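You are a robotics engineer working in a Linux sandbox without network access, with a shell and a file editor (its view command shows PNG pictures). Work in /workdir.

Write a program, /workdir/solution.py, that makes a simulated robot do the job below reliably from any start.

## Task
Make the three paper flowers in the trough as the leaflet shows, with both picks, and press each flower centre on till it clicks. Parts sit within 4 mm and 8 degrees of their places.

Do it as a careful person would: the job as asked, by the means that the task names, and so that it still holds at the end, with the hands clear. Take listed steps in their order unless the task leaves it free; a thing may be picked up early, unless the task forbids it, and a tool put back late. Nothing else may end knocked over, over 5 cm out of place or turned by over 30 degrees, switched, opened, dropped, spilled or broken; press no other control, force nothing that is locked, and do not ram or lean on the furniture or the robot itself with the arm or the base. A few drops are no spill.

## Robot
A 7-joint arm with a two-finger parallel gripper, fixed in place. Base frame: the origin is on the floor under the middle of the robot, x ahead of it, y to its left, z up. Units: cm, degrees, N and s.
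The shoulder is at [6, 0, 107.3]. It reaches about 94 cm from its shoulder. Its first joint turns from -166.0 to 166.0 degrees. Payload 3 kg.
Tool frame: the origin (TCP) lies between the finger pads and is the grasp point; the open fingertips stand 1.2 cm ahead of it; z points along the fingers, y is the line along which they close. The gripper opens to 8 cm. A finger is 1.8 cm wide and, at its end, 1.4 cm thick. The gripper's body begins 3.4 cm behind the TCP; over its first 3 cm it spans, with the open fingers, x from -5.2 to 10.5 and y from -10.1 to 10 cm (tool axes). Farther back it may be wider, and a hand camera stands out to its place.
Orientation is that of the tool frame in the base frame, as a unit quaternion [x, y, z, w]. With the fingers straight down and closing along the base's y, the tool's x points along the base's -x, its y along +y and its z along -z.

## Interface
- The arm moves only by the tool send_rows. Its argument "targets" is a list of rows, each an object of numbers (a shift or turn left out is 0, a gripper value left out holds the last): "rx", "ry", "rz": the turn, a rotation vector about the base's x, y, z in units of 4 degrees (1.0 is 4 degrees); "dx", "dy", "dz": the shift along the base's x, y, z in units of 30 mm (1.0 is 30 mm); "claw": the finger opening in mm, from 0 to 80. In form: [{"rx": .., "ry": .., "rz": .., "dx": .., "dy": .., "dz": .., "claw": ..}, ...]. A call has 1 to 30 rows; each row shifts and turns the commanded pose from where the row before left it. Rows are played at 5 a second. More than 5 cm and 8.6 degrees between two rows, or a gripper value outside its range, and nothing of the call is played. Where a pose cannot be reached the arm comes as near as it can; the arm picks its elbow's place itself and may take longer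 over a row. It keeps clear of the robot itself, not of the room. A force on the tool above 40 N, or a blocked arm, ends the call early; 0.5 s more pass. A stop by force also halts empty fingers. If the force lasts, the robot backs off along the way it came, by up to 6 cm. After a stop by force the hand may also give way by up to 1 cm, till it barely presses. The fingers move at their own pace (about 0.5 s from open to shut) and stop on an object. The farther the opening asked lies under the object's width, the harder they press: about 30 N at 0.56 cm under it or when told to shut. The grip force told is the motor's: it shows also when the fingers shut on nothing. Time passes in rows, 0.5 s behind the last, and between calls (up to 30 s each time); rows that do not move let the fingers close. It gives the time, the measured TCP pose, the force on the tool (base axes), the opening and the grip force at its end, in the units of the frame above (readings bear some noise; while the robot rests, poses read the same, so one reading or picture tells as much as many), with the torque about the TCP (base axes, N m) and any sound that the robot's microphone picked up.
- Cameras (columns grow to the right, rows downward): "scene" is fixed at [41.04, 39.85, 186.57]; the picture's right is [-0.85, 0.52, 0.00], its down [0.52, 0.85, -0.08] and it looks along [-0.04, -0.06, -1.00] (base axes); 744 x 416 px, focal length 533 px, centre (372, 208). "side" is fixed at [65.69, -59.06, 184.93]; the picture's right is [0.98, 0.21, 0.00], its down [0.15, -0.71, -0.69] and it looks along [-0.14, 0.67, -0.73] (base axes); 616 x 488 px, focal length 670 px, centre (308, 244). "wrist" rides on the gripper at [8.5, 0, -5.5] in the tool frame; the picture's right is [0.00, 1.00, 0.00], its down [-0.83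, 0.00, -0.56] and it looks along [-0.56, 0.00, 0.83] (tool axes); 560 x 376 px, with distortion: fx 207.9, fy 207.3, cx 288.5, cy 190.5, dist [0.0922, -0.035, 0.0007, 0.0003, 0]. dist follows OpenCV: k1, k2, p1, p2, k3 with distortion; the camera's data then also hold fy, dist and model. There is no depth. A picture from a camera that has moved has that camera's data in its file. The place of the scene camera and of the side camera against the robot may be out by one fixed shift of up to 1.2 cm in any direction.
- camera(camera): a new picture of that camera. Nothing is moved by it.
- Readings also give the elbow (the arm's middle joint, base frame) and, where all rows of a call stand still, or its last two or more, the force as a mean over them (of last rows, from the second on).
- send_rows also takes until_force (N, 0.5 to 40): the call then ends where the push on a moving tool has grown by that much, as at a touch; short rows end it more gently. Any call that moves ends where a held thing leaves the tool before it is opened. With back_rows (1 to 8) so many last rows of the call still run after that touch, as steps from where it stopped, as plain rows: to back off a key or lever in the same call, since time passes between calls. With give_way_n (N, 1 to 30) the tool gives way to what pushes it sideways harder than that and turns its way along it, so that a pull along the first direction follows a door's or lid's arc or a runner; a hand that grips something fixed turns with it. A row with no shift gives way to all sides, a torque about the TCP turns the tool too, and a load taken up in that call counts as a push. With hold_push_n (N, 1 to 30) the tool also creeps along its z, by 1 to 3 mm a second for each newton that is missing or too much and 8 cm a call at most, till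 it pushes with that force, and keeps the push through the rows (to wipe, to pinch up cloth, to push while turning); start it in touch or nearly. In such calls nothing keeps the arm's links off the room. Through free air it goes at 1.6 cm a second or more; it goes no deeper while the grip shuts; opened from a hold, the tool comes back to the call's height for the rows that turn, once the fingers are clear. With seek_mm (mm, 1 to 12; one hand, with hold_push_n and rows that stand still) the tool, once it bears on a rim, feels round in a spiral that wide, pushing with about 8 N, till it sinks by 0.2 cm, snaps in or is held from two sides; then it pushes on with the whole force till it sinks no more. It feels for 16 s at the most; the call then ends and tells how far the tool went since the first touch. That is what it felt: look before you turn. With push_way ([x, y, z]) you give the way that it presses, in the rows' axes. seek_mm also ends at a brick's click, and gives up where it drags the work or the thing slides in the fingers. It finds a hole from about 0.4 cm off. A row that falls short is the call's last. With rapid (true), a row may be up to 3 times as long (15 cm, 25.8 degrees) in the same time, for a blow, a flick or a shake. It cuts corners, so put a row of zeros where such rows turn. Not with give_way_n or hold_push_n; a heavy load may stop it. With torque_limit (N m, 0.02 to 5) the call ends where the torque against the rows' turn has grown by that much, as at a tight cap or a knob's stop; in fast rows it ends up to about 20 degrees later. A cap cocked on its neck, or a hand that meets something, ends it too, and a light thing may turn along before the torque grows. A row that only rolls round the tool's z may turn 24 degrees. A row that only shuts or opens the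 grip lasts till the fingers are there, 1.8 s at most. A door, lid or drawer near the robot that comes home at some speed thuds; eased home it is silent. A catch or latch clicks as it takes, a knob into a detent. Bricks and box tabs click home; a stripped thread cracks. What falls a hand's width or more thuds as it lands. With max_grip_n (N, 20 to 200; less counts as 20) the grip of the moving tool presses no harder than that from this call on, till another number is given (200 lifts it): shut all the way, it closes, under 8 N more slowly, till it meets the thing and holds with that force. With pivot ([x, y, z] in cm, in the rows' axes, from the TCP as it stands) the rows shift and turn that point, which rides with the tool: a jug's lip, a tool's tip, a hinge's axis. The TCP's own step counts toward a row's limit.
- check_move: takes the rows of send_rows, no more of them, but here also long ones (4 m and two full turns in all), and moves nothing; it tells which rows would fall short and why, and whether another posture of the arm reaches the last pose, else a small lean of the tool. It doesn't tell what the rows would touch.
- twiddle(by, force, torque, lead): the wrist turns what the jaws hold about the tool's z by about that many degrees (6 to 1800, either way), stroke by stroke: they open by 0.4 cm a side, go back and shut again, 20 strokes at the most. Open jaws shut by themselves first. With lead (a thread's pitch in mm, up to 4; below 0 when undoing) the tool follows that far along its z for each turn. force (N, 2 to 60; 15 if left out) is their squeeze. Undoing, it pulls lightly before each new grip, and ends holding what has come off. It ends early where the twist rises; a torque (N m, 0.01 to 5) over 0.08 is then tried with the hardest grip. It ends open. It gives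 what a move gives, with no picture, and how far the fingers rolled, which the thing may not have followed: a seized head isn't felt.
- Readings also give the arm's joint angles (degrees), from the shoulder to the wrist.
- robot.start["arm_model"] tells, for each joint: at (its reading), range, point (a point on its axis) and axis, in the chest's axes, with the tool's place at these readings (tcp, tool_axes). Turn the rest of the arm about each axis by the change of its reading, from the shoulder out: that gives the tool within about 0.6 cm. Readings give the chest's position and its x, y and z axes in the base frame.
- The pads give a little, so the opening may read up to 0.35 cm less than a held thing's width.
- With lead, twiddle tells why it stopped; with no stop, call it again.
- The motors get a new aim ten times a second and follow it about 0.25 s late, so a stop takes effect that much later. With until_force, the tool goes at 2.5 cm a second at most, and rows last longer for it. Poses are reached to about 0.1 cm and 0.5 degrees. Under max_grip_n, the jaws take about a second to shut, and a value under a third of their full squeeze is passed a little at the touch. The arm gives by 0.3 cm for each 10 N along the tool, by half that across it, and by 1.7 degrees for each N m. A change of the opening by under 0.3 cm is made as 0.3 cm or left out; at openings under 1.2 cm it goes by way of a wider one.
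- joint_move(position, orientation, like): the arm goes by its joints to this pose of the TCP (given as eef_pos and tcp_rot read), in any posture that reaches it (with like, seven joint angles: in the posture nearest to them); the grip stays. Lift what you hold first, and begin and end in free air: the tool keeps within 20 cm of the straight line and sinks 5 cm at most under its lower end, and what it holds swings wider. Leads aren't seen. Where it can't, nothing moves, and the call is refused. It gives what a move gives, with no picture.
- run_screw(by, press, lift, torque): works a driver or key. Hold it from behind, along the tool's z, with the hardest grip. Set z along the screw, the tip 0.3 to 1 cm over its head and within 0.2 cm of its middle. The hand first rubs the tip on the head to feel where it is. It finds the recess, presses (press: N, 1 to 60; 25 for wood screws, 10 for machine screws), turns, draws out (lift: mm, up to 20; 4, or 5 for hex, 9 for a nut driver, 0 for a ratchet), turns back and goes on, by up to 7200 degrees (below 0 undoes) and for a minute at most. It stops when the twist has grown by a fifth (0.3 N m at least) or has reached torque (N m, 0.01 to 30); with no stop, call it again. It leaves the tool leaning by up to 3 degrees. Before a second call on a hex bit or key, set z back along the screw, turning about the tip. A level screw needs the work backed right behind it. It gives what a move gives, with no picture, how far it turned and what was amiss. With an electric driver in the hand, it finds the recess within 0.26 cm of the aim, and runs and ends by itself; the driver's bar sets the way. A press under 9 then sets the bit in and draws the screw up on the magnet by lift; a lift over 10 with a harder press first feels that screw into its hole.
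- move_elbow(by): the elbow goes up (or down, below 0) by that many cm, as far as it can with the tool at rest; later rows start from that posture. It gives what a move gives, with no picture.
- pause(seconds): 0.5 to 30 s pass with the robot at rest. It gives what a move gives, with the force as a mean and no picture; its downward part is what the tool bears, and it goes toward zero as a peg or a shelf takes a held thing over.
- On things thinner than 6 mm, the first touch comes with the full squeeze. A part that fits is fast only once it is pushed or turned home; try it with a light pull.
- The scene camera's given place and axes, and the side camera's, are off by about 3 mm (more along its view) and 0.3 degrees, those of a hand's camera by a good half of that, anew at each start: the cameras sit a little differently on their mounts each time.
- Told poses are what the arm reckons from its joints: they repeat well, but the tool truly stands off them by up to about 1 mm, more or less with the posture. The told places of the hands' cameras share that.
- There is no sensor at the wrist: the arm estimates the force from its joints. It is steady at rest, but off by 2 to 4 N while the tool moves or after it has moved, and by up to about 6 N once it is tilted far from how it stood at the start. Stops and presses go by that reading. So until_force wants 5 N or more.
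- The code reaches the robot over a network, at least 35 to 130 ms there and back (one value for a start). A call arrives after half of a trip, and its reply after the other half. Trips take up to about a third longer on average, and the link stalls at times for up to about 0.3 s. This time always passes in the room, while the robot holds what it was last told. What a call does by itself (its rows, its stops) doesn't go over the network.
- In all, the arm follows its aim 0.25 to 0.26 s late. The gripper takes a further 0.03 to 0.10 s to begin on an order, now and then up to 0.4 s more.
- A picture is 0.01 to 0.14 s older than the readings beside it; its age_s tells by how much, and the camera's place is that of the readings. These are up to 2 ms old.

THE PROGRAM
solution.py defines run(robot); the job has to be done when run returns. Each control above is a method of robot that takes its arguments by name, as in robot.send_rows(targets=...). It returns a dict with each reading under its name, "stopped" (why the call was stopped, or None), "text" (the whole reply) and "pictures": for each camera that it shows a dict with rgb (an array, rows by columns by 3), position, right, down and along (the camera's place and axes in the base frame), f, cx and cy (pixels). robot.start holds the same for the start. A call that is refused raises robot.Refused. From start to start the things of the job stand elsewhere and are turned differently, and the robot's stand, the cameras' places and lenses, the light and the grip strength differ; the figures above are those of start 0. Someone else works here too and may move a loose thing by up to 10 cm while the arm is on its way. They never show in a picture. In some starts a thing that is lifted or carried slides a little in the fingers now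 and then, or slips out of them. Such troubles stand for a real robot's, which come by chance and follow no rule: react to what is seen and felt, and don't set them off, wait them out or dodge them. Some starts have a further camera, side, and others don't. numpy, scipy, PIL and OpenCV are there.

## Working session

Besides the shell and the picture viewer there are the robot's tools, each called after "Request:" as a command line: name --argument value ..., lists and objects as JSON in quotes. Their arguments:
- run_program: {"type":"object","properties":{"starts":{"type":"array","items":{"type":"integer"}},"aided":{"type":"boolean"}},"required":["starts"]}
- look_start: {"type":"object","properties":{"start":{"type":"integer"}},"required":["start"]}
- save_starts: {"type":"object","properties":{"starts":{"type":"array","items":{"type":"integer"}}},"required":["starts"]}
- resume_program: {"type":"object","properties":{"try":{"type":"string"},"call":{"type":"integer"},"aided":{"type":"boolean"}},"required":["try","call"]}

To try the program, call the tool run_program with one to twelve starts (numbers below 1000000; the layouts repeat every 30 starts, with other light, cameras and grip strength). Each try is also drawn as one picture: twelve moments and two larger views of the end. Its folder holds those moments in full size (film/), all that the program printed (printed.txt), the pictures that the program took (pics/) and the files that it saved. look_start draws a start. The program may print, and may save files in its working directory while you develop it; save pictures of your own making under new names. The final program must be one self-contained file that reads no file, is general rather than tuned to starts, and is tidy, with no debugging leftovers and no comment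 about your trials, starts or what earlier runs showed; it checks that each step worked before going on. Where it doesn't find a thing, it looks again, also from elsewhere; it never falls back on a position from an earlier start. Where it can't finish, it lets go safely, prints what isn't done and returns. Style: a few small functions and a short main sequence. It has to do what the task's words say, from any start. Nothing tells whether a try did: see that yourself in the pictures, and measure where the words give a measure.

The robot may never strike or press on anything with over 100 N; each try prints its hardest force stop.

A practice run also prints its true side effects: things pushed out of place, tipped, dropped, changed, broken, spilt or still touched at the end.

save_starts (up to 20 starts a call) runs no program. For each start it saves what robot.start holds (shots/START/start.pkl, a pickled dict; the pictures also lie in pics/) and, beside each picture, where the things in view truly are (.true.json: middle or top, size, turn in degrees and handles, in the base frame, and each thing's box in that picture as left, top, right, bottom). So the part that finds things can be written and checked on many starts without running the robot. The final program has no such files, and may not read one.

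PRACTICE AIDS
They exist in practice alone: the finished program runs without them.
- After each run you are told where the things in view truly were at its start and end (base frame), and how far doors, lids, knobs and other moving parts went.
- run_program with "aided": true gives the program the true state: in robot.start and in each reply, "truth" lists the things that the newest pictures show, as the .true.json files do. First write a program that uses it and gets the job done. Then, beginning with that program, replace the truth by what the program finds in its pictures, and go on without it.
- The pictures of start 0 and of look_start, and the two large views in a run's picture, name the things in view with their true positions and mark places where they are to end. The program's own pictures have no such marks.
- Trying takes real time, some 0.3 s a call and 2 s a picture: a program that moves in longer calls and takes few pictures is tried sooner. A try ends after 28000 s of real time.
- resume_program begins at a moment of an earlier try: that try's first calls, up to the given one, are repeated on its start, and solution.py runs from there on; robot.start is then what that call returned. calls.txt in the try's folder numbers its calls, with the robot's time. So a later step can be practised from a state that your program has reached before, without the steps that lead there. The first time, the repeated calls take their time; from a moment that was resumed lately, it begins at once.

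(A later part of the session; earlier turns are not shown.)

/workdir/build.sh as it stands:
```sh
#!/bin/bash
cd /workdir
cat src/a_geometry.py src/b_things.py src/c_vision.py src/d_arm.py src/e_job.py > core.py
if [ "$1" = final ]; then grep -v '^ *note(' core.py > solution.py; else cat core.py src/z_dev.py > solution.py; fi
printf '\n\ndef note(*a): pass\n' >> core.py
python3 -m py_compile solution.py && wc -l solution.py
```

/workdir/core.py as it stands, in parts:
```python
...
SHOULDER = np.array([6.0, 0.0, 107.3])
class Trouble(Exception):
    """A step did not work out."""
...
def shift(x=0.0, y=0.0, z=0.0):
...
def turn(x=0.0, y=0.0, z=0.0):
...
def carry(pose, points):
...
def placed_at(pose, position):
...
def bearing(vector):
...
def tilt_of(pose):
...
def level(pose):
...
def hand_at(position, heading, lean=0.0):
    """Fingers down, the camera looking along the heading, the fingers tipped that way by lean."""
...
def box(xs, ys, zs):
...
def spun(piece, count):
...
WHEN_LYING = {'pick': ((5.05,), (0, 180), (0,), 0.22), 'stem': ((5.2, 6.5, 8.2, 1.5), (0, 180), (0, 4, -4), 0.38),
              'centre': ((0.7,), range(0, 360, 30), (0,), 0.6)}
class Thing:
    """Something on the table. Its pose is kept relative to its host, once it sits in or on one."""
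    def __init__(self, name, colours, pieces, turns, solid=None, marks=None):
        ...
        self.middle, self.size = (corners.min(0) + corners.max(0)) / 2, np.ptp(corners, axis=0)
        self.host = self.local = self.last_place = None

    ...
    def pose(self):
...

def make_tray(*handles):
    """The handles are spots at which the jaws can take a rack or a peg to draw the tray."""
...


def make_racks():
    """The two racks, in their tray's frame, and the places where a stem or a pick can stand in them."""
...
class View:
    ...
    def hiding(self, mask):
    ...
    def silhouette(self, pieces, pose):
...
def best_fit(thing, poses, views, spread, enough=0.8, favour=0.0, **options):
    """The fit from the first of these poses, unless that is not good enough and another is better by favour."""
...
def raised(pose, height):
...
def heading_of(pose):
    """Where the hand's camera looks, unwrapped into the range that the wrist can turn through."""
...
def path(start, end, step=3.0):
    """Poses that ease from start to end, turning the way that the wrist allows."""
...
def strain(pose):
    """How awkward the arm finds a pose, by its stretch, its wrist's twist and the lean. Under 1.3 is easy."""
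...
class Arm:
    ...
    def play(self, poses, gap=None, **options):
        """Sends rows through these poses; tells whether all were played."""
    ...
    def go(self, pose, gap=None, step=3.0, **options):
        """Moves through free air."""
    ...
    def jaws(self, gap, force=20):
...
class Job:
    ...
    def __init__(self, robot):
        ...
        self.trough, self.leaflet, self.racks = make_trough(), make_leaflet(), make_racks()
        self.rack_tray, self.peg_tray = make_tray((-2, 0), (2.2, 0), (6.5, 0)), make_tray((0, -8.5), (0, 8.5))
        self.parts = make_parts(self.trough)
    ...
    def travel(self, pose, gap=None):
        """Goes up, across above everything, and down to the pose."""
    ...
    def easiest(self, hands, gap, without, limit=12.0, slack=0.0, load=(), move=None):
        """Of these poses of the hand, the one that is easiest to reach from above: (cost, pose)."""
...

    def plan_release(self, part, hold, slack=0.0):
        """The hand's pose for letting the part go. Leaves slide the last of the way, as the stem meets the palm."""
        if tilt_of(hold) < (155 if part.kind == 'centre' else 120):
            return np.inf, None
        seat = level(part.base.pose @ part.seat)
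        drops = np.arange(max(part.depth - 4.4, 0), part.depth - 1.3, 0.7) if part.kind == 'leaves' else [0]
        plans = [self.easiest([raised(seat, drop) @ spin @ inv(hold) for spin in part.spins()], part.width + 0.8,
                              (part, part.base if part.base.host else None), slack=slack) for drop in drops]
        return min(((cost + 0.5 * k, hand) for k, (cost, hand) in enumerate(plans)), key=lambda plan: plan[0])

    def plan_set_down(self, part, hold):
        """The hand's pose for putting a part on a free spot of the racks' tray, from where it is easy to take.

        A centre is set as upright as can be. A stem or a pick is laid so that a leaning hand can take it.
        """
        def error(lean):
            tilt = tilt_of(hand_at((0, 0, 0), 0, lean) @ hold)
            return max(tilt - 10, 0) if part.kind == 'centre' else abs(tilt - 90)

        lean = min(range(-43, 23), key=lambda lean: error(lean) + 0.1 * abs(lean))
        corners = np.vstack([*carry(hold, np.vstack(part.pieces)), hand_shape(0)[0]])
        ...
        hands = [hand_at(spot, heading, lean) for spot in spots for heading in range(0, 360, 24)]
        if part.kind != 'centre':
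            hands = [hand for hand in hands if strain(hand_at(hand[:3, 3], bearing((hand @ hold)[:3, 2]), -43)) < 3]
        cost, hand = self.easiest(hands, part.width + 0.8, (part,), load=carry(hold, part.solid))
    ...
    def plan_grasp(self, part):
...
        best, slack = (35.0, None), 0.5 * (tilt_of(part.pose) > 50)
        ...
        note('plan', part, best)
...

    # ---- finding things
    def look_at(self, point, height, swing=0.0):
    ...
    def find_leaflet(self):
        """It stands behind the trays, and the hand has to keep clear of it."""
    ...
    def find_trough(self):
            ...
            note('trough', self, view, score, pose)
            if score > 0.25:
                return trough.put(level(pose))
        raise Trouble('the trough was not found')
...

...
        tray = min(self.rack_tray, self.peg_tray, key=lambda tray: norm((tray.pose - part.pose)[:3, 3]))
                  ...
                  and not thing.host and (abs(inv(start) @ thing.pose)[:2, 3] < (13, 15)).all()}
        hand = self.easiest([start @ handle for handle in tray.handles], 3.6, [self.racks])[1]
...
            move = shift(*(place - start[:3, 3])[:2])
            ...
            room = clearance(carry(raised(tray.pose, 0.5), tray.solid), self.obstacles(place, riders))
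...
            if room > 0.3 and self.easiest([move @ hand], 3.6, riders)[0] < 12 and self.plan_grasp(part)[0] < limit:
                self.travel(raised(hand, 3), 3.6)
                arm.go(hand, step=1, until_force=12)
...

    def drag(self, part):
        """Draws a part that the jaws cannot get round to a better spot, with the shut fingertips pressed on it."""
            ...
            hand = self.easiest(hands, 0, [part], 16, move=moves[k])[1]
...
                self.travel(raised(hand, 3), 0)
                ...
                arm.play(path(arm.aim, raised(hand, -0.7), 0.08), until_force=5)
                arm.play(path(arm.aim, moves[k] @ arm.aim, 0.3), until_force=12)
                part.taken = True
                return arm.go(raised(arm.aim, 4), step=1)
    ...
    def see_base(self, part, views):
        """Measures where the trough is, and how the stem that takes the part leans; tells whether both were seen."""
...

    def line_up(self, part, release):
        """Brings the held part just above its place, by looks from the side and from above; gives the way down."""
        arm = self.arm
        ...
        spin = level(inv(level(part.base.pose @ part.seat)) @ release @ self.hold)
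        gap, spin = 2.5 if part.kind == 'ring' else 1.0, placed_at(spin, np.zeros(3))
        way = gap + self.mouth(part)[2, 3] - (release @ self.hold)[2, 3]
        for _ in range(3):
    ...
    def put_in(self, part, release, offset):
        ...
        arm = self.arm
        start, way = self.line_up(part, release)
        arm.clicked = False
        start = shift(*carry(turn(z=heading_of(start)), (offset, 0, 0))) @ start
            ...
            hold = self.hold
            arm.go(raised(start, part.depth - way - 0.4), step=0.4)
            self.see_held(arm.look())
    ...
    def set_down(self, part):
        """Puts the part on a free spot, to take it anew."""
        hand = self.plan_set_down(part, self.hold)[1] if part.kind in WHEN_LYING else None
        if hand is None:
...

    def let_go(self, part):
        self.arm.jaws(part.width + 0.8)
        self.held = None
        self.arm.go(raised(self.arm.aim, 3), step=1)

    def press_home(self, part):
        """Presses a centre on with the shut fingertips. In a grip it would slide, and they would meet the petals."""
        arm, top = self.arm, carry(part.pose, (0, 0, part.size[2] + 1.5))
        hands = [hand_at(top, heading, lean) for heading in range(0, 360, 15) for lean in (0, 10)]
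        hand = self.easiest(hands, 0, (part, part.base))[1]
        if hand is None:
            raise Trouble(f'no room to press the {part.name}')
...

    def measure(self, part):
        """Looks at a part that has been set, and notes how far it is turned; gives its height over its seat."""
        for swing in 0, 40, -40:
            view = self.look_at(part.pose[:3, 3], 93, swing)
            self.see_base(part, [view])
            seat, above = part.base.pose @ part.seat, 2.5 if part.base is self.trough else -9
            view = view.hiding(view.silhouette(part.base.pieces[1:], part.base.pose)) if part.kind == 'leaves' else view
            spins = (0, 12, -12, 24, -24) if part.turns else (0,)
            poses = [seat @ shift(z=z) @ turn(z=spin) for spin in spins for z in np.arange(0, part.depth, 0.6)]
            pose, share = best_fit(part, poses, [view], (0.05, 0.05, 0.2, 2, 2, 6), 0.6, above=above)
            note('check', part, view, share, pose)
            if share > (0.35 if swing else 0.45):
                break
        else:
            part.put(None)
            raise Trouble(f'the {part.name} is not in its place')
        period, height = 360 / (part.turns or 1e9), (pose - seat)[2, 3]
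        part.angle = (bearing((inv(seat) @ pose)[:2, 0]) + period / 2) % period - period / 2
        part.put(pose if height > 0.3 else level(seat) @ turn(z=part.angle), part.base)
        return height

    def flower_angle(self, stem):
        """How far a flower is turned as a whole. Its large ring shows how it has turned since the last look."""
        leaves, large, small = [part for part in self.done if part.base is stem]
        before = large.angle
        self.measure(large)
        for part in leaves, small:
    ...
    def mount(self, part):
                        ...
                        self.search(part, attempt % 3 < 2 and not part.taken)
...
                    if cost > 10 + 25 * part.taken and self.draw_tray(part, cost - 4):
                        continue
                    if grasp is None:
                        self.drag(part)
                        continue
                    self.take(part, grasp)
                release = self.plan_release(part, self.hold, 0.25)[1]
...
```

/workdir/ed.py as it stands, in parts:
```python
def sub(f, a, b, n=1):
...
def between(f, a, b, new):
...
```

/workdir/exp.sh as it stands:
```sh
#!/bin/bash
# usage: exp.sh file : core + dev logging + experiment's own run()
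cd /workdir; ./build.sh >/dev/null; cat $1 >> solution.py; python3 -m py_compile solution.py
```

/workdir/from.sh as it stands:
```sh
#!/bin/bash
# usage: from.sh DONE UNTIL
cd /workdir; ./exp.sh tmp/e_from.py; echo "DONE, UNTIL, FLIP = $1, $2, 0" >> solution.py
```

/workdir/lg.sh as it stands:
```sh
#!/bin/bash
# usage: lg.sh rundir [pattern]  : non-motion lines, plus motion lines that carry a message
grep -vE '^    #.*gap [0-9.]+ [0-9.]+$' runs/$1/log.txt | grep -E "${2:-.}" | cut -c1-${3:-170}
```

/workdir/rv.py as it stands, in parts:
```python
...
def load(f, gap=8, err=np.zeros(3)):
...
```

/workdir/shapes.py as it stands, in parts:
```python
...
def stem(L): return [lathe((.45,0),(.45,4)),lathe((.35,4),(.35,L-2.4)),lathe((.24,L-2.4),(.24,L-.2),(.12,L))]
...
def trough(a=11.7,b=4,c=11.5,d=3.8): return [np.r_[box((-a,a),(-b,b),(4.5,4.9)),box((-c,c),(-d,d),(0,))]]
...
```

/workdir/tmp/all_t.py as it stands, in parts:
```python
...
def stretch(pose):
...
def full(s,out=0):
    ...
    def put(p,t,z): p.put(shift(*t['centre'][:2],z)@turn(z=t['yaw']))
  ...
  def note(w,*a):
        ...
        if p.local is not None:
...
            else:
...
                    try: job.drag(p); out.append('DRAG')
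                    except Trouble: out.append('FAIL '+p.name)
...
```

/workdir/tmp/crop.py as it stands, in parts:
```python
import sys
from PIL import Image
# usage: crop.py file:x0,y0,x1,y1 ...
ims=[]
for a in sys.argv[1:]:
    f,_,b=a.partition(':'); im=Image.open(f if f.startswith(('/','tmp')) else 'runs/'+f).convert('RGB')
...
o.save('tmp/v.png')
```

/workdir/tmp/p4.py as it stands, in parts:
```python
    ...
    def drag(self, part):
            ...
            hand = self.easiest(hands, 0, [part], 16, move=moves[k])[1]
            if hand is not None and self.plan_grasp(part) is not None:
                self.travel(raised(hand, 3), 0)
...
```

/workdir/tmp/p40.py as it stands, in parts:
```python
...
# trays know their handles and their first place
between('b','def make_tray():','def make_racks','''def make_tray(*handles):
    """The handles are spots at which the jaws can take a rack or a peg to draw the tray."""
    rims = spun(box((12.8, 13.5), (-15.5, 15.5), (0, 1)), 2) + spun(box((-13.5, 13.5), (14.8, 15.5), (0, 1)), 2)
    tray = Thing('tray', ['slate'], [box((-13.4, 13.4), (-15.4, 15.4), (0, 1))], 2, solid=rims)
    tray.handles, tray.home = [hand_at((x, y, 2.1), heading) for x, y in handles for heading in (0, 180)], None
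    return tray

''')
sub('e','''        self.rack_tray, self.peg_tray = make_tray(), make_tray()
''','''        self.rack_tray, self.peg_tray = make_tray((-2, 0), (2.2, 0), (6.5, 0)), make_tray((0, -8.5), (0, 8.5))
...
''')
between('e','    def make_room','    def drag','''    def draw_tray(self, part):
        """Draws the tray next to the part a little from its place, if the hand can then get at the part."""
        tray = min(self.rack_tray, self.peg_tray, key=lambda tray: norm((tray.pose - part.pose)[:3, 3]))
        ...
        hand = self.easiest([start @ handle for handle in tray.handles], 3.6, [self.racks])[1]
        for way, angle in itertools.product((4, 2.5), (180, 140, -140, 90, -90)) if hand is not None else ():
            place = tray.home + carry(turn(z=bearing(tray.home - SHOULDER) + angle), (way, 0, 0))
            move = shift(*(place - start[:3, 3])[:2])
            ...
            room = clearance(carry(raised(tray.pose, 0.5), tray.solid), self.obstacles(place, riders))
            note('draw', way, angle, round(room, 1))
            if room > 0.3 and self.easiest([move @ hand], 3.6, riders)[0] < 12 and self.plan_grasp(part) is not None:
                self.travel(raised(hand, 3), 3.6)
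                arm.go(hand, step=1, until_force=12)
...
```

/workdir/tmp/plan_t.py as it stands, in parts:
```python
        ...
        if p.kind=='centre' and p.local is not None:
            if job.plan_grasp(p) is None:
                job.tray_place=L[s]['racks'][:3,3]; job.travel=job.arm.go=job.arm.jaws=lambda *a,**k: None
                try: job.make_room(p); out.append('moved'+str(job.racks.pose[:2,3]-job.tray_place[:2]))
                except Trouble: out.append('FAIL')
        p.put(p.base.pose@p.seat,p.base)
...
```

```bash
cd /workdir; cat > tmp/p41.py <<'E'
import sys; sys.path.insert(0,'.')
from ed import *
sub('e','''        """The hand's pose on the part, in the part's frame, chosen so that both taking and placing it are easy."""''',
'''        """The hand's pose in the part's frame with which both taking and placing it are easiest: (cost, pose)."""''')
sub('e','''        return None if best[1] is None else inv(part.pose) @ best[1]
''','''        return (np.inf, None) if best[1] is None else (best[0], inv(part.pose) @ best[1])
''')
sub('e','''    def draw_tray(self, part):
        """Draws the tray next to the part a little from its place, if the hand can then get at the part."""''',
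'''    def draw_tray(self, part, limit):
        """Draws the tray next to the part a little from its place, if that brings the grasp's cost under the limit."""''')
sub('e',"and self.plan_grasp(part) is not None:\n                self.travel(raised(hand, 3), 3.6)","and self.plan_grasp(part)[0] < limit:\n                self.travel(raised(hand, 3), 3.6)")
sub('e',"if hand is not None and self.plan_grasp(part) is not None:","if hand is not None and self.plan_grasp(part)[1] is not None:")
sub('e','''                    grasp = self.plan_grasp(part)
                    if grasp is None:
                        if not self.draw_tray(part):
                            self.drag(part)
                        continue
''','''                    cost, grasp = self.plan_grasp(part)
                    if cost > 10 and not part.taken and self.draw_tray(part, cost - 4):
                        continue
                    if grasp is None:
                        self.drag(part)
                        continue
''')
sub('e',"for way, angle in itertools.product((4, 2.5), (180, 140, -140, 90, -90)) if hand is not None else ():\n            place = tray.home + carry(turn(z=bearing(tray.home - SHOULDER) + angle), (way, 0, 0))",
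"for angle in (180, 140, -140, 90, -90) if hand is not None else ():\n            place = tray.home + carry(turn(z=bearing(tray.home - SHOULDER) + angle), (3.8, 0, 0))")
sub('e',"note('draw', way, angle, round(room, 1))","note('draw', angle, round(room, 1))")
sub('e',"if cost > 10 and not part.taken and self.draw_tray","if cost > 10 + 25 * part.taken and self.draw_tray")
sub('tmp/all_t.py','''            if job.plan_grasp(p) is None:
                if job.draw_tray(p): out.append('DRAW')
                else:
''','''            cost,g=job.plan_grasp(p); first=list(last)
            if cost>10 and job.draw_tray(p,cost-4): out+=first+['DRAW']
            else:
                last[:]=first
                if g is None:
''')
E
python3 tmp/p41.py; ./build.sh; python3 - <<'E'
import pickle
L=pickle.load(open('/workdir/tmp/lay.pkl','rb')); print([(s,round(L[s]['leaflet'][0],2)) for s in L], L[16]['leaflet'][1][:3,3], L[16]['trough'][:3,3])
E
grep -h leaflet runs/03[4-9]_start{16,46,76}/log.txt 2>/dev/null; (python3 tmp/all_t.py 0 18 29 > tmp/o1.txt 2>&1 & python3 tmp/all_t.py 0 3 19 > tmp/o2.txt 2>&1; wait); cat tmp/o1.txt tmp/o2.txt
```

```text
1342 solution.py
[(0, np.float64(0.88)), (1, np.float64(0.85)), (2, np.float64(0.87)), (3, np.float64(0.83)), (4, np.float64(0.87)), (5, np.float64(0.85)), (6, np.float64(0.85)), (7, np.float64(0.79)), (8, np.float64(0.75)), (9, np.float64(0.86)), (10, np.float64(0.78)), (11, np.float64(0.85)), (12, np.float64(0.83)), (13, np.float64(0.91)), (14, np.float64(0.78)), (15, np.float64(0.86)), (16, np.float64(0.24)), (17, np.float64(0.89)), (18, np.float64(0.73)), (19, np.float64(0.86)), (20, np.float64(0.78)), (21, np.float64(0.75)), (22, np.float64(0.29)), (23, np.float64(0.89)), (24, np.float64(0.89)), (25, np.float64(0.76)), (26, np.float64(0.78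)), (27, np.float64(0.87)), (28, np.float64(0.88)), (29, np.float64(0.88))] [ 2.18804478 41.89584372 74.99940788] [38.4 32.1 75. ]
 p3 leaflet 0.87 [59.95 52.53 75.01] yaw -49.2 tilt 59.3 
18 0/0 0/0 2/14 0/0 1/7 2/0 0/0 0/0 5/21 15/32 DRAW 3/21 0/0 1/0 2/0 2/0 2/0 5/0 2/0 13s
29 2/14 0/0 14/35 2/21 4/35 2/0 0/0 0/0 1/0 0/0 1/0 2/0 2/0 2/0 1/0 3/0 1/0 19s
3 0/0 0/0 1/7 0/0 0/0 2/0 0/0 1/0 1/0 0/0 1/0 2/0 2/0 2/0 35 DRAW 14/21 3/0 12/21 25s
19 0/0 0/0 2/21 1/7 1/14 2/0 0/0 0/0 0/0 1/7 1/0 2/0 2/0 2/0 18/21 DRAW 8/21 2/0 2/0 23s
```

```bash
cd /workdir; python3 tmp/all_t.py 0 29; cat > tmp/q.py <<'E'
import sys; sys.path.insert(0,'.'); sys.path.insert(0,'tmp')
from all_t import *
job=full(29)
for p in job.parts[:2]: p.put(p.base.pose@p.seat,p.base); job.done.append(p)
for h in job.rack_tray.handles:
    h=job.rack_tray.pose@h; print(h[:3,3],round(heading_of(h)),round(strain(h),1),round(stretch(h),1),job.easiest([h],3.6,[job.racks])[0])
E
python3 tmp/q.py
```

```text
29 2/14 0/0 14/35 2/21 4/35 2/0 0/0 0/0 1/0 0/0 1/0 2/0 2/0 2/0 1/0 3/0 1/0 20s
[86.  11.1 77.1] 134 21.5 72.6 inf
[86.  11.1 77.1] -46 21.5 72.6 inf
[83.1 14.1 77.1] 134 5.3 70.2 inf
[83.1 14.1 77.1] -46 5.4 70.2 inf
[80.1 17.2 77.1] 134 0.4 67.9 inf
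[80.1 17.2 77.1] -46 0.5 67.9 inf
```

```bash
cd /workdir; cat > tmp/p42.py <<'E'
import sys; sys.path.insert(0,'.')
from ed import *
between('b','def make_tray(','def make_racks','''def make_tray():
    rims = spun(box((12.8, 13.5), (-15.5, 15.5), (0, 1)), 2) + spun(box((-13.5, 13.5), (14.8, 15.5), (0, 1)), 2)
    return Thing('tray', ['slate'], [box((-13.4, 13.4), (-15.4, 15.4), (0, 1))], 2, solid=rims)


''')
sub('e','make_tray((-2, 0), (2.2, 0), (6.5, 0)), make_tray((0, -8.5), (0, 8.5))','make_tray(), make_tray()')
sub('b','self.host = self.local = self.last_place = None','self.host = self.local = self.home = self.last_place = None')
sub('e','''        hand = self.easiest([start @ handle for handle in tray.handles], 3.6, [self.racks])[1]
''','''        hands = [start @ hand_at((x, y, 1.75), heading + 90 * (y == 0))
                 for x in (-13.2, 0, 13.2) for y in ((-6, 0, 6) if x else (-15.2, 15.2)) for heading in (0, 180)]
        hand = self.easiest(hands, 2.2, [tray])[1]
''')
sub('e','''        hands = [start @ hand_at((x, y, 1.75), heading + 90 * (y == 0))
                 for x in (-13.2, 0, 13.2) for y in ((-6, 0, 6) if x else (-15.2, 15.2)) for heading in (0, 180)]
''','''        hands = [start @ spin @ hand_at((x, 15.2, 1.75), heading)
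                 for spin in tray.spins() for x in (0, -7, 7) for heading in (0, 180)]
''')
sub('e',"self.easiest([move @ hand], 3.6, riders)","self.easiest([move @ hand], 2.2, riders)")
sub('e','''                self.travel(raised(hand, 3), 3.6)
                arm.go(hand, step=1, until_force=12)
                arm.jaws(0)
                arm.go(move @ hand, step=0.4)
                arm.jaws(3.6)
''','''                self.travel(raised(hand, 1), 2.2)
                arm.play(path(arm.aim, raised(hand, -0.3), 0.1), until_force=5)
                arm.play([raised(arm.aim, 0.1)])
                arm.jaws(0)
                arm.go(move @ arm.aim, step=0.4)
                arm.jaws(2.2)
''')
sub('e','"""Draws the tray next to the part a little from its place, if that brings the grasp\'s cost under the limit."""','"""Draws the part\'s tray a little from its place, by the rim, if that brings the grasp\'s cost under limit."""')

# rings: may be let go a little higher, may be set down, and the jaws open wide
between('e','    def plan_release','    def plan_set_down','''    def plan_release(self, part, hold, slack=0.0):
        """The hand's pose for letting the part go. Leaves and rings may slide the last of the way down the stem."""
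        if tilt_of(hold) < (155 if part.kind == 'centre' else 120):
            return np.inf, None
        seat, plans = level(part.base.pose @ part.seat), []
        drops = {'leaves': np.arange(max(part.depth - 4.4, 0), part.depth - 1.3, 0.7), 'ring': (0, 0.6)}
        for k, drop in enumerate(drops.get(part.kind, [0])):
            hands = [raised(seat, drop) @ spin @ inv(hold) for spin in part.spins()]
            cost, hand = self.easiest(hands, part.width + 0.8, (part, part.base.host and part.base), slack=slack)
            plans.append((cost + k * (2 if part.kind == 'ring' else 0.5), hand))
        return min(plans, key=lambda plan: plan[0])

''')
sub('e','''        A centre is set as upright as can be. A stem or a pick is laid so that a leaning hand can take it.
        """
        def error(lean):
            tilt = tilt_of(hand_at((0, 0, 0), 0, lean) @ hold)
            return max(tilt - 10, 0) if part.kind == 'centre' else abs(tilt - 90)

''','''        A stem or a pick is laid so that a leaning hand can take it. The others are set as upright as can be.
        """
        def error(lean):
            tilt = tilt_of(hand_at((0, 0, 0), 0, lean) @ hold)
            return abs(tilt - 90) if laid else max(tilt - 10, 0)

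        laid = part.base is self.trough
''')
sub('e',"        if part.kind != 'centre':\n            hands = [hand for hand in hands if strain","        if laid:\n            hands = [hand for hand in hands if strain")
sub('e',"hand = self.plan_set_down(part, self.hold)[1] if part.kind in WHEN_LYING else None","hand = self.plan_set_down(part, self.hold)[1]")
sub('e',"            arm.go(raised(start, part.depth - way - 0.4), step=0.4)","            arm.go(raised(start, -gap - 0.4), step=0.4)")
sub('e','''        start, way = self.line_up(part, release)
''','''        gap = 2.5 if part.kind == 'ring' else 1.0
        start, way = self.line_up(part, release, gap)
''')
sub('e','def line_up(self, part, release):\n        """Brings the held part just above its place,','def line_up(self, part, release, gap):\n        """Brings the held part to gap above its place,')
sub('e',"        gap, spin = 2.5 if part.kind == 'ring' else 1.0, placed_at(spin, np.zeros(3))\n","        spin = placed_at(spin, np.zeros(3))\n")
between('e','    def let_go','    def press_home','''    def let_go(self, part):
        """Opens the jaws and lifts the hand. A petal may cling to a pad, so they open wide from a ring if they can."""
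        arm, self.held = self.arm, None
        arm.jaws(part.width + 0.8)
        for gap in part.width + np.array((2.6, 2, 1.4) if part.kind == 'ring' else ()):
            if gap <= 8 and self.easiest([arm.aim], gap, (part, part.base), 99, 0.25)[1] is not None:
                arm.jaws(gap)
                break
        arm.go(raised(arm.aim, 3), step=1)

''')
sub('e',"for gap in part.width + np.array((2.6, 2, 1.4) if part.kind == 'ring' else ()):\n            if gap <= 8 and self.easiest","for gap in part.width + np.array((2.4, 1.6) if part.kind == 'ring' else ()):\n            if self.easiest")

# measure: a part that seems to stand high gets further looks
between('e','    def measure','    def flower_angle','''    def measure(self, part):
        """Looks at a part that has been set, and notes how far it is turned; gives its height over its seat."""
        results, above = [], 2.5 if part.base is self.trough else -9
        for swing in 0, 40, -40:
            view = self.look_at(part.pose[:3, 3], 93, swing)
            self.see_base(part, [view])
            if part.kind == 'leaves':
                view = view.hiding(view.silhouette(part.base.pieces[1:], part.base.pose))
            seat, spins = part.base.pose @ part.seat, (0, 12, -12, 24, -24) if part.turns else (0,)
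            poses = [seat @ shift(z=z) @ turn(z=spin) for spin in spins for z in np.arange(0, part.depth, 0.6)]
            pose, share = best_fit(part, poses, [view], (0.05, 0.05, 0.2, 2, 2, 6), 0.6, above=above)
            note('check', part, view, share, pose)
            if share > (0.35 if swing else 0.45):
                results.append((share, pose, seat))
                if (pose - seat)[2, 3] < 0.3:
                    break
        if not results:
            part.put(None)
            raise Trouble(f'the {part.name} is not in its place')
        _, pose, seat = max(results, key=lambda result: result[0])
        period, height = 360 / (part.turns or 1e9), (pose - seat)[2, 3]
        part.angle = (bearing((inv(seat) @ pose)[:2, 0]) + period / 2) % period - period / 2
        part.put(pose if height > 0.3 else level(seat) @ turn(z=part.angle), part.base)
        return height

''')
sub('e','''        _, pose, seat = max(results, key=lambda result: result[0])
        period, height = 360 / (part.turns or 1e9), (pose - seat)[2, 3]
''','''        _, pose, seat, height = max(results, key=lambda result: result[0])
        period = 360 / (part.turns or 1e9)
''')
sub('e','''                results.append((share, pose, seat))
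                if (pose - seat)[2, 3] < 0.3:
''','''                height = (pose - seat)[2, 3]
                results.append((share + 0.15 * (height < 0.3), pose, seat, height))
                if height < 0.3:
''')
# drag: press by going a little deeper than the touch
sub('e','''                arm.play(path(arm.aim, moves[k] @ arm.aim, 0.3), until_force=12)
''','''                arm.play([raised(arm.aim, -0.15)])
                arm.play(path(arm.aim, moves[k] @ arm.aim, 0.3), until_force=12)
''')
E
python3 tmp/p42.py; ./build.sh; (python3 tmp/all_t.py 0 18 29 0 > tmp/o1.txt 2>&1 & python3 tmp/all_t.py 0 3 19 9 > tmp/o2.txt 2>&1; wait); cat tmp/o1.txt tmp/o2.txt
```

```text
1357 solution.py
18 0/0 0/0 2/14 0/0 1/7 2/0 0/0 0/0 5/21 15/32 DRAW 3/21 0/0 1/0 2/0 2/0 2/0 5/0 2/0 14s
29 2/14 0/0 14/35 DRAW 3/35 1/14 2/21 2/0 0/0 0/0 1/0 0/0 1/0 2/0 2/0 2/0 1/0 3/0 1/0 21s
0 0/0 0/0 1/7 0/0 0/0 2/0 0/0 0/0 0/0 0/0 0/0 2/0 2/0 2/0 1/0 35 DRAW 9/21 4/7 39s
3 0/0 0/0 1/7 0/0 0/0 2/0 0/0 1/0 1/0 0/0 1/0 2/0 2/0 2/0 35 DRAW 14/21 3/0 12/21 23s
19 0/0 0/0 2/21 1/7 1/14 2/0 0/0 0/0 0/0 1/7 1/0 2/0 2/0 2/0 18/21 DRAW 8/21 2/0 2/0 23s
9 0/0 1/0 2/21 0/0 1/7 1/0 0/0 1/7 0/0 0/0 0/0 2/0 2/0 2/0 2/7 2/0 35 DRAW 7/21 29s
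```

```bash
cd /workdir; cat > tmp/p43.py <<'E'
import sys; sys.path.insert(0,'.')
from ed import *
sub('e','''    def drag(self, part):''','''    def push_leaflet(self, part):
        """Pushes the leaflet back a little, at its foot, if the hand can then get at the part."""
        arm, start = self.arm, self.leaflet.pose
        back, side = bearing(start[:3, 1]), carry(inv(start), part.pose[:3, 3])[0]
        hands = [hand_at(carry(start, (x * np.sign(side), 1.5, 1.8)), back + heading, lean)
                 for x in (16, 13, 10) for heading, lean in ((0, 12), (0, 22), (180, -35))]
        hand, move = self.easiest(hands, 0, ())[1], shift(*carry(turn(z=back), (4, 0, 0)))
        self.leaflet.put(move @ start)
        if hand is None or self.plan_grasp(part)[1] is None:
            self.leaflet.put(start)
            return False
        self.travel(raised(hand, 2), 0)
        arm.go(hand, step=1, until_force=12)
        arm.play(path(arm.aim, move @ hand, 0.3), until_force=15)
        arm.go(raised(hand, 2), step=1)
        self.find_leaflet()
        return True

    def drag(self, part):''')
sub('e','''                    if grasp is None:
                        self.drag(part)
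''','''                    if grasp is None:
                        self.push_leaflet(part) or self.drag(part)
''')
sub('tmp/all_t.py','''                    try: job.drag(p); out.append('DRAG')''','''                    job.find_leaflet=lambda: None
                    try: out.append('PUSH' if job.push_leaflet(p) else 'DRAG' + str(job.drag(p)))''')
E
python3 tmp/p43.py; ./build.sh; python3 tmp/all_t.py 0 21; cat tmp/e_from.py; grep -n 'PLAN yellow centre' runs/034_start21/log.txt | head -2
```

```text
1375 solution.py
draw 180 0.5
draw 140 0.5
draw -140 0.5
draw 90 0.5
draw -90 0.5
21 0/0 0/0 0/0 0/0 0/0 2/0 0/0 0/0 0/0 0/0 1/0 1/0 2/0 2/0 PUSH 32/35 2/0 2/0 9s

def real_run(robot):
    robot.start = dict(robot.start); robot.start['pictures'] = robot.camera(camera='scene')['pictures']
    T = STATE['truth']; tr = [t for t in T if 'trough' in t['name']][0]
    job = Job(robot); arm = job.arm
    arm.go(raised(arm.aim, max(100 - arm.aim[2, 3], 0)), 8)
    real_find, Job.find_trough = Job.find_trough, lambda s: None
    job.survey(); Job.find_trough = real_find
    job.trough.put(shift(*tr['centre'][:2], 75) @ turn(z=tr['yaw'] + FLIP))
    for part in job.parts[:DONE]:
        part.put(part.base.pose @ part.seat, part.base); job.done.append(part)
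        if part.base is job.trough:
            marks = job.trough.marks
            marks.pop(np.argmin([norm(mark.mean(0)[:2] - part.seat[:2, 3]) for mark in marks]))
    job.find_trough()
    try:
        for part in job.parts[DONE:UNTIL]: job.mount(part)
    except Trouble as e: print('FAILED', e)
    job.withdraw()
752:#522 PLAN yellow centre 35.00 None
753:#522 PLAN yellow centre 35.00 None
```

```bash
cd /workdir; ./from.sh 14 17; tail -2 solution.py
```

```text
    job.withdraw()
DONE, UNTIL, FLIP = 14, 17, 0
```

Request:
resume_program --try "034_start21" --call 522 --aided true

```text
start 21: the program crashed; ended at 665 s after 16 calls; force stops 0; side effects: none; picture: runs/040_start21/film.png
truly, at the start (base frame, cm): flower trough middle [49.0, 37.5, 77.4], turned -126.0 degrees; short stem middle [76.2, 16.6, 79.9], turned -44.0 degrees; leaf pair middle [30.1, 40.6, 76.7], turned -55.0 degrees; large petal ring middle [36.6, 58.9, 76.9], turned -45.0 degrees; small petal ring middle [36.2, 46.6, 76.8], turned -45.0 degrees; long stem middle [80.8, 12.0, 81.4], turned -44.0 degrees; leaf pair middle [24.1, 46.6, 76.7], turned -40.0 degrees; large petal ring middle [30.6, 65.0, 76.9], turned -45.0 degrees; small petal ring middle [30.2, 52.6, 76.8], turned -45.0 degrees; medium stem middle [71.5, 21.1, 80.6], turned -44.0 degrees; leaf pair middle [18.1, 52.6, 76.7], turned -25.0 degrees; large petal ring middle [42.6, 52.8, 76.9], turned -45.0 degrees; small petal ring middle [24.2, 58.6, 76.8], turned -45.0 degrees; heart pick middle [72.4, 7.7, 78.3], turned -44.0 degrees; butterfly pick middle [67.0, 13.0, 78.3], turned -44.0 degrees; flower centre middle [81.9, 27.8, 75.8], turned 164.0 degrees
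truly, at the end (base frame, cm): flower trough middle [49.0, 37.5, 77.4], turned -126.0 degrees; short stem middle [53.8, 43.2, 81.5], turned -17.0 degrees; leaf pair middle [53.8, 43.2, 81.5], turned -103.0 degrees; large petal ring middle [53.9, 43.2, 83.9], turned -125.0 degrees; small petal ring middle [53.9, 43.3, 84.7], turned -62.0 degrees; long stem middle [49.5, 37.1, 83.0], turned -17.0 degrees; leaf pair middle [45.1, 31.0, 81.5], turned -102.0 degrees; large petal ring middle [49.5, 37.2, 86.9], turned -88.0 degrees; small petal ring middle [49.5, 37.2, 87.7], turned -80.0 degrees; medium stem middle [45.1, 31.1, 82.2], turned -37.0 degrees; leaf pair middle [49.5, 37.1, 81.5], turned -105.0 degrees; large petal ring middle [45.0, 31.0, 85.4], turned -124.0 degrees; small petal ring middle [45.1, 31.0, 86.2], turned -125.0 degrees; heart pick middle [49.6, 41.7, 79.9], turned 55.0 degrees; butterfly pick middle [45.2, 35.6, 79.9], turned 55.0 degrees; flower centre middle [81.9, 27.8, 75.8], turned 164.0 degrees
Traceback (most recent call last):
  File "solution.py", line 1374, in run
    real_run(Spy(robot))
    ~~~~~~~~^^^^^^^^^^^^
  File "solution.py", line 1390, in real_run
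    job.find_trough()
    ~~~~~~~~~~~~~~~^^
  File "solution.py", line 836, in find_trough
    raise Trouble('the trough was not found')
<run_path>.Trouble: the trough was not found
```

```bash
cd /workdir; ./lg.sh 040_start21; ls runs/040_start21; python3 tmp/crop.py $(cd runs; ls 040_start21/d*trough.jpg | head -4)
```

```text
table [49.05 37.19 75.  ] yaw -126.4 tilt 0.0 [71.06  8.25 75.01] yaw 135.1 tilt 0.0 [30.92 52.69 75.01] yaw 134.1 tilt 0.0 [ 0.19 -0.06 -0.2 ]
 p4 leaflet 0.85 [65.62 43.14 75.01] yaw -49.3 tilt 59.3 
 p5 trough 0.18 [49.04 37.34 74.98] yaw -126.1 tilt 0.0 | err [ 0.04 -0.16 -0.  ] yaw -0.1 true tilt 0
 p6 trough 0.20 [48.9  37.28 74.99] yaw -126.2 tilt 0.0 | err [-0.1  -0.22  0.01] yaw -0.2 true tilt 0
 p7 trough 0.24 [49.17 37.37 75.01] yaw -126.4 tilt 0.0 | err [ 0.17 -0.13  0.03] yaw -0.4 true tilt 0
 p8 trough 0.22 [48.99 37.28 74.99] yaw -126.1 tilt 0.0 | err [-0.01 -0.22  0.  ] yaw -0.1 true tilt 0
calls.txt
d003_table.jpg
d004_leaflet.jpg
d005_trough.jpg
d006_trough.jpg
d007_trough.jpg
d008_trough.jpg
film
film.png
log.txt
pics
printed.txt
solution.py
```

View /workdir/tmp/v.png

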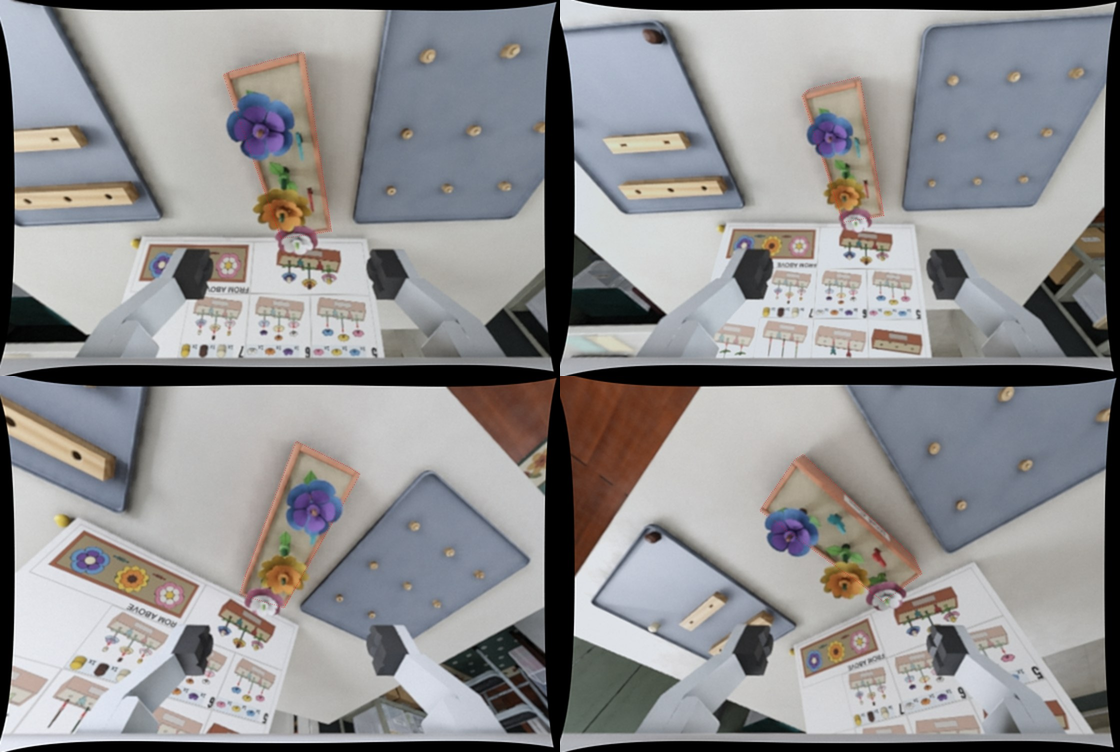

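```bash
cd /workdir; python3 - <<'E'
from ed import *
sub('e',"            if score > 0.25:\n                return trough.put(level(pose))","            if score > 0.25 - 0.008 * len(self.done):\n                return trough.put(level(pose))")
E
./from.sh 14 17
```

```text
(no output)
```

Request:
resume_program --try "034_start21" --call 522 --aided true

```text
start 21: the program ran to its end; ended at 1061 s after 299 calls; force stops 0; side effects: none; picture: runs/041_start21/film.png
truly, at the start (base frame, cm): flower trough middle [49.0, 37.5, 77.4], turned -126.0 degrees; short stem middle [76.2, 16.6, 79.9], turned -44.0 degrees; leaf pair middle [30.1, 40.6, 76.7], turned -55.0 degrees; large petal ring middle [36.6, 58.9, 76.9], turned -45.0 degrees; small petal ring middle [36.2, 46.6, 76.8], turned -45.0 degrees; long stem middle [80.8, 12.0, 81.4], turned -44.0 degrees; leaf pair middle [24.1, 46.6, 76.7], turned -40.0 degrees; large petal ring middle [30.6, 65.0, 76.9], turned -45.0 degrees; small petal ring middle [30.2, 52.6, 76.8], turned -45.0 degrees; medium stem middle [71.5, 21.1, 80.6], turned -44.0 degrees; leaf pair middle [18.1, 52.6, 76.7], turned -25.0 degrees; large petal ring middle [42.6, 52.8, 76.9], turned -45.0 degrees; small petal ring middle [24.2, 58.6, 76.8], turned -45.0 degrees; heart pick middle [72.4, 7.7, 78.3], turned -44.0 degrees; butterfly pick middle [67.0, 13.0, 78.3], turned -44.0 degrees; flower centre middle [81.9, 27.8, 75.8], turned 164.0 degrees
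truly, at the end (base frame, cm): flower trough middle [49.0, 37.5, 77.4], turned -126.0 degrees; short stem middle [53.9, 43.3, 81.5], turned -18.0 degrees; leaf pair middle [53.8, 43.3, 81.5], turned -103.0 degrees; large petal ring middle [53.9, 43.3, 83.9], turned -125.0 degrees; small petal ring middle [53.9, 43.3, 84.7], turned -62.0 degrees; long stem middle [49.5, 37.1, 83.0], turned -17.0 degrees; leaf pair middle [45.1, 31.0, 81.5], turned -102.0 degrees; large petal ring middle [49.5, 37.2, 86.9], turned -88.0 degrees; small petal ring middle [49.5, 37.1, 87.7], turned -81.0 degrees; medium stem middle [45.1, 31.1, 82.2], turned -37.0 degrees; leaf pair middle [49.5, 37.1, 81.5], turned -105.0 degrees; large petal ring middle [45.0, 31.0, 85.4], turned -125.0 degrees; small petal ring middle [45.1, 31.0, 86.2], turned -125.0 degrees; heart pick middle [49.6, 41.7, 79.9], turned 55.0 degrees; butterfly pick middle [45.2, 35.6, 79.9], turned 55.0 degrees; flower centre middle [53.9, 43.3, 85.9], turned -24.0 degrees
Trying again: the cream centre is no longer where it was
calls 299 pics 69 cpu 49 done 17
```

```bash
cd /workdir; grep -n '' runs/041_start21/log.txt | sed -n '14,75p' | cut -c1-175 | grep -v 'found .* None'; ./lg.sh 041_start21 'cream centre|TROUBLE' 130 | tail -22 | head -12
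```

```text
14: p8 found cream centre 0.67 [75.75 -1.6  75.53] yaw -3.0 tilt 0.0 
15:    #17 t673 n12 [76.97 24.43 91.63] h-15 e[ 0.05  0.04 -0.07] F[0.2, 0.4, -1.7] gap 7.99 0.0
16:    #18 t674 n1 [76.97 24.42 89.89] h-15 e[0.05 0.03 0.01] F[0.8, -0.7, -0.7] gap 7.99 0.0
17:    #20 t675 n1 [76.93 24.43 91.68] h-15 e[ 0.01  0.04 -0.02] F[2.0, -1.0, -2.6] gap 7.99 0.1
18:    #21 t678 n15 [76.13 26.73 91.65] h55 e[ 0.06 -0.03 -0.05] F[0.4, -0.6, 0.0] gap 7.99 0.1
19:    #22 t679 n1 [76.1  26.75 89.9 ] h55 e[ 0.03 -0.01  0.02] F[2.1, 0.8, -0.6] gap 7.99 0.1
20: p10 close yellow centre 1.00 [82.18 28.44 75.89] yaw -12.6 tilt 90.0 | err [ 0.11 -0.14  0.09] yaw 0.0 true tilt 87
21:#23 PLAN yellow centre 35.00 None
22:draw 180 0.5
23:#23 PLAN yellow centre 35.00 None
24:draw 140 0.5
25:#23 PLAN yellow centre 35.00 None
26:draw -140 0.5
27:#23 PLAN yellow centre 35.00 None
28:draw 90 0.5
29:#23 PLAN yellow centre 35.00 None
30:draw -90 0.5
31:#23 PLAN yellow centre 35.00 None
32:#25 PLAN yellow centre 29.90 heading 227 lean 43
33:    #26 t681 n1 [76.1  26.79 91.67] h55 e[ 0.03  0.03 -0.03] F[1.1, 0.2, -1.8] gap 7.99 0.0
34:    #27 t683 n6 [75.47 30.57 91.73] h41 e[-0.01  0.06  0.03] F[2.4, -0.7, -0.4] gap 4.1 0.0
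35:    #28 t684 n5 [75.58 30.53 79.23] h41 e[0.1  0.02 0.01] F[1.7, -0.4, -2.3] gap 0.0 5.4
36:    #29 t686 n2 [75.49 30.5  77.22] h41 e[ 0.01 -0.01  0.  ] F[1.0, 0.0, -0.8] gap 0.0 5.6
37:    #30 t689 n14 [78.55 33.13 77.3 ] h41 e[0.04 0.02 0.08] F[1.5, -2.7, 3.8] gap 0.0 5.2
38:    #31 t691 n5 [75.49 30.51 79.16] h41 e[ 0.01 -0.   -0.06] F[1.1, -0.1, -0.3] gap 0.0 5.4
39:    #32 t692 n5 [75.49 30.54 91.71] h41 e[0.01 0.03 0.01] F[2.3, -0.2, -2.2] gap 0.0 5.6
40:    #33 t694 n7 [ 61.84  37.9  104.01] h34 e[0.   0.03 0.01] F[2.4, -1.6, -1.9] gap 7.99 0.1
41: p11 leaflet 0.83 [67.34 44.34 75.  ] yaw -45.4 tilt 59.3 
42:    #35 t697 n11 [ 65.73   7.73 100.95] h7 e[ 0.04 -0.03 -0.05] F[2.1, 1.2, -1.2] gap 7.99 0.1
43: p12 racks 0.97 [71.31  8.52 74.96] yaw 135.3 tilt 0.0 
44:    #37 t700 n8 [75.71 27.74 94.99] h-14 e[ 0.03 -0.   -0.01] F[0.9, -2.1, -1.9] gap 7.99 0.2
45:    #39 t703 n14 [76.86 24.68 94.95] h55 e[ 0.04 -0.02 -0.05] F[3.4, 0.6, -0.8] gap 7.99 0.1
46: p14 found yellow centre 0.79 [82.2  28.37 75.69] yaw -17.9 tilt 90.0 | err [ 0.05 -0.19 -0.11] yaw 0.0 true tilt 87
48: p14 found cream centre 0.12 [81.18 29.23 74.73] yaw 0.2 tilt 0.0 | err [-0.72  1.43 -0.27] yaw -0.0 true tilt 87
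49:    #41 t710 n15 [76.92 24.44 91.7 ] h-15 e[0.01 0.01 0.  ] F[1.0, 0.4, 0.3] gap 7.99 0.0
50:    #42 t711 n1 [76.91 24.46 89.76] h-15 e[-0.    0.03 -0.05] F[3.7, -1.6, -2.1] gap 7.99 0.0
51:    #44 t712 n1 [76.91 24.43 91.64] h-15 e[-0.   -0.   -0.06] F[-0.6, 0.4, -0.4] gap 7.99 0.1
52:    #45 t715 n15 [76.12 26.79 91.63] h55 e[ 0.07 -0.01 -0.07] F[0.2, -0.7, -1.0] gap 7.99 0.0
53:    #46 t716 n1 [76.13 26.79 89.81] h55 e[ 0.08 -0.01  0.  ] F[1.9, -0.9, -1.2] gap 7.99 0.0
54: p16 close yellow centre 1.00 [82.12 28.41 75.82] yaw -6.0 tilt 90.0 | err [ 0.13 -0.19  0.02] yaw 0.0 true tilt 87
55:#49 PLAN yellow centre 30.42 heading 234 lean 43
56:draw 180 0.5
57:#53 PLAN yellow centre 23.87 heading 54 lean 22
58:    #54 t718 n1 [76.1  26.82 91.72] h55 e[0.05 0.02 0.02] F[1.5, 0.6, -1.6] gap 7.99 0.1
59:    #55 t722 n20 [65.64 -7.2  91.68] h-44 e[ 0.06 -0.   -0.02] F[1.6, 0.7, -2.3] gap 2.21 0.0
60:    #56 t724 n5 [65.58 -7.23 77.67] h-44 e[ 0.   -0.03 -0.04] F[2.3, 0.3, -0.1] gap 2.21 0.2
61:    #57 t726 n14 [65.59 -7.25 76.73] h-44 e[0. 0. 0.] F[1.2, -1.0, 0.7] gap 2.21 0.1 stopped in row 11: the force on the tool changed by as much as was asked; the commanded
62:    #58 t727 n1 [65.59 -7.24 76.83] h-44 e[0.   0.01 0.  ] F[1.7, -0.7, -0.2] gap 2.21 0.1
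63:    #59 t729 n1 [65.59 -7.24 76.82] h-45 e[ 0.    0.01 -0.01] F[1.3, 0.3, -0.8] gap 0.29 19.7
64:    #60 t731 n11 [61.62 -7.92 76.83] h-45 e[0.05 0.08 0.  ] F[2.7, 1.0, -2.7] gap 0.29 19.6
65:    #61 t732 n1 [61.61 -7.91 76.81] h-45 e[ 0.04  0.09 -0.02] F[1.8, 0.4, -0.5] gap 2.18 0.0
66:    #62 t734 n5 [61.58 -7.91 80.79] h-45 e[ 0.01  0.09 -0.04] F[2.1, -0.3, -1.6] gap 2.18 0.0
67:    #63 t735 n4 [61.61 -7.95 91.65] h-45 e[ 0.04  0.05 -0.05] F[1.0, 1.3, -1.9] gap 2.18 0.1
68:    #64 t738 n13 [75.66 27.77 94.99] h-15 e[-0.02  0.03 -0.01] F[2.8, -1.1, -1.7] gap 7.99 0.1
69:    #66 t742 n15 [76.84 24.79 94.97] h55 e[ 0.02  0.1  -0.03] F[2.2, 0.7, -1.4] gap 7.99 0.1
70: p18 found yellow centre 0.81 [82.31 28.48 75.45] yaw -12.0 tilt 90.0 | err [ 0.24 -0.1  -0.35] yaw 0.0 true tilt 87
72: p18 found cream centre 0.13 [81.24 29.37 74.45] yaw 0.2 tilt 0.0 | err [-0.66  1.57 -0.55] yaw 0.0 true tilt 87
73:    #68 t749 n15 [76.91 24.53 91.63] h-15 e[ 0.01  0.07 -0.07] F[2.2, -0.5, -0.2] gap 7.99 0.1
74:    #69 t750 n1 [76.93 24.56 90.11] h-15 e[0.03 0.1  0.08] F[1.0, -0.3, 0.0] gap 7.99 0.1
75:    #71 t750 n1 [76.89 24.53 91.65] h-15 e[-0.01  0.07 -0.05] F[2.0, -0.7, -1.2] gap 7.99 0.0
 p8 found cream centre 0.67 [75.75 -1.6  75.53] yaw -3.0 tilt 0.0 
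 p14 found cream centre 0.12 [81.18 29.23 74.73] yaw 0.2 tilt 0.0 | err [-0.72  1.43 -0.27] yaw -0.0 true tilt 87
 p18 found cream centre 0.13 [81.24 29.37 74.45] yaw 0.2 tilt 0.0 | err [-0.66  1.57 -0.55] yaw 0.0 true tilt 87
 p25 found cream centre 0.70 [71.9  -2.46 75.47] yaw 0.3 tilt 0.0 
 p39 found cream centre 0.18 [45.82  6.21 75.85] yaw 132.8 tilt 90.0 
 p53 found cream centre 0.82 [71.94 -2.34 75.43] yaw 0.6 tilt 0.0 
 p55 close cream centre 1.00 [71.93 -2.26 75.59] yaw -0.6 tilt 0.1 
#239 PLAN cream centre 1.90 heading -46 lean 0
 p56 close cream centre 0.96 [71.89 -2.17 75.59] yaw -0.5 tilt 0.2 
 p57 close cream centre 0.61 [71.9  -2.22 75.55] yaw 0.0 tilt 0.2 
TROUBLE the cream centre is no longer where it was
 p60 found cream centre 0.88 [71.89 -2.34 75.52] yaw 0.4 tilt 0.1 
```

```bash
cd /workdir; ./lg.sh 041_start21 'cream centre|TROUBLE' 130 | tail -12 | head -6; python3 tmp/crop.py 041_start21/d056_close_cream_centre.jpg 041_start21/d057_close_cream_centre.jpg:360,280,800,620
```

```text
 p57 close cream centre 0.61 [71.9  -2.22 75.55] yaw 0.0 tilt 0.2 
TROUBLE the cream centre is no longer where it was
 p60 found cream centre 0.88 [71.89 -2.34 75.52] yaw 0.4 tilt 0.1 
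 p62 close cream centre 0.99 [71.84 -2.28 75.77] yaw -1.1 tilt 0.1 
#260 PLAN cream centre 1.90 heading -46 lean 0
 p63 close cream centre 0.90 [71.87 -2.03 75.77] yaw -1.1 tilt 0.1 
```

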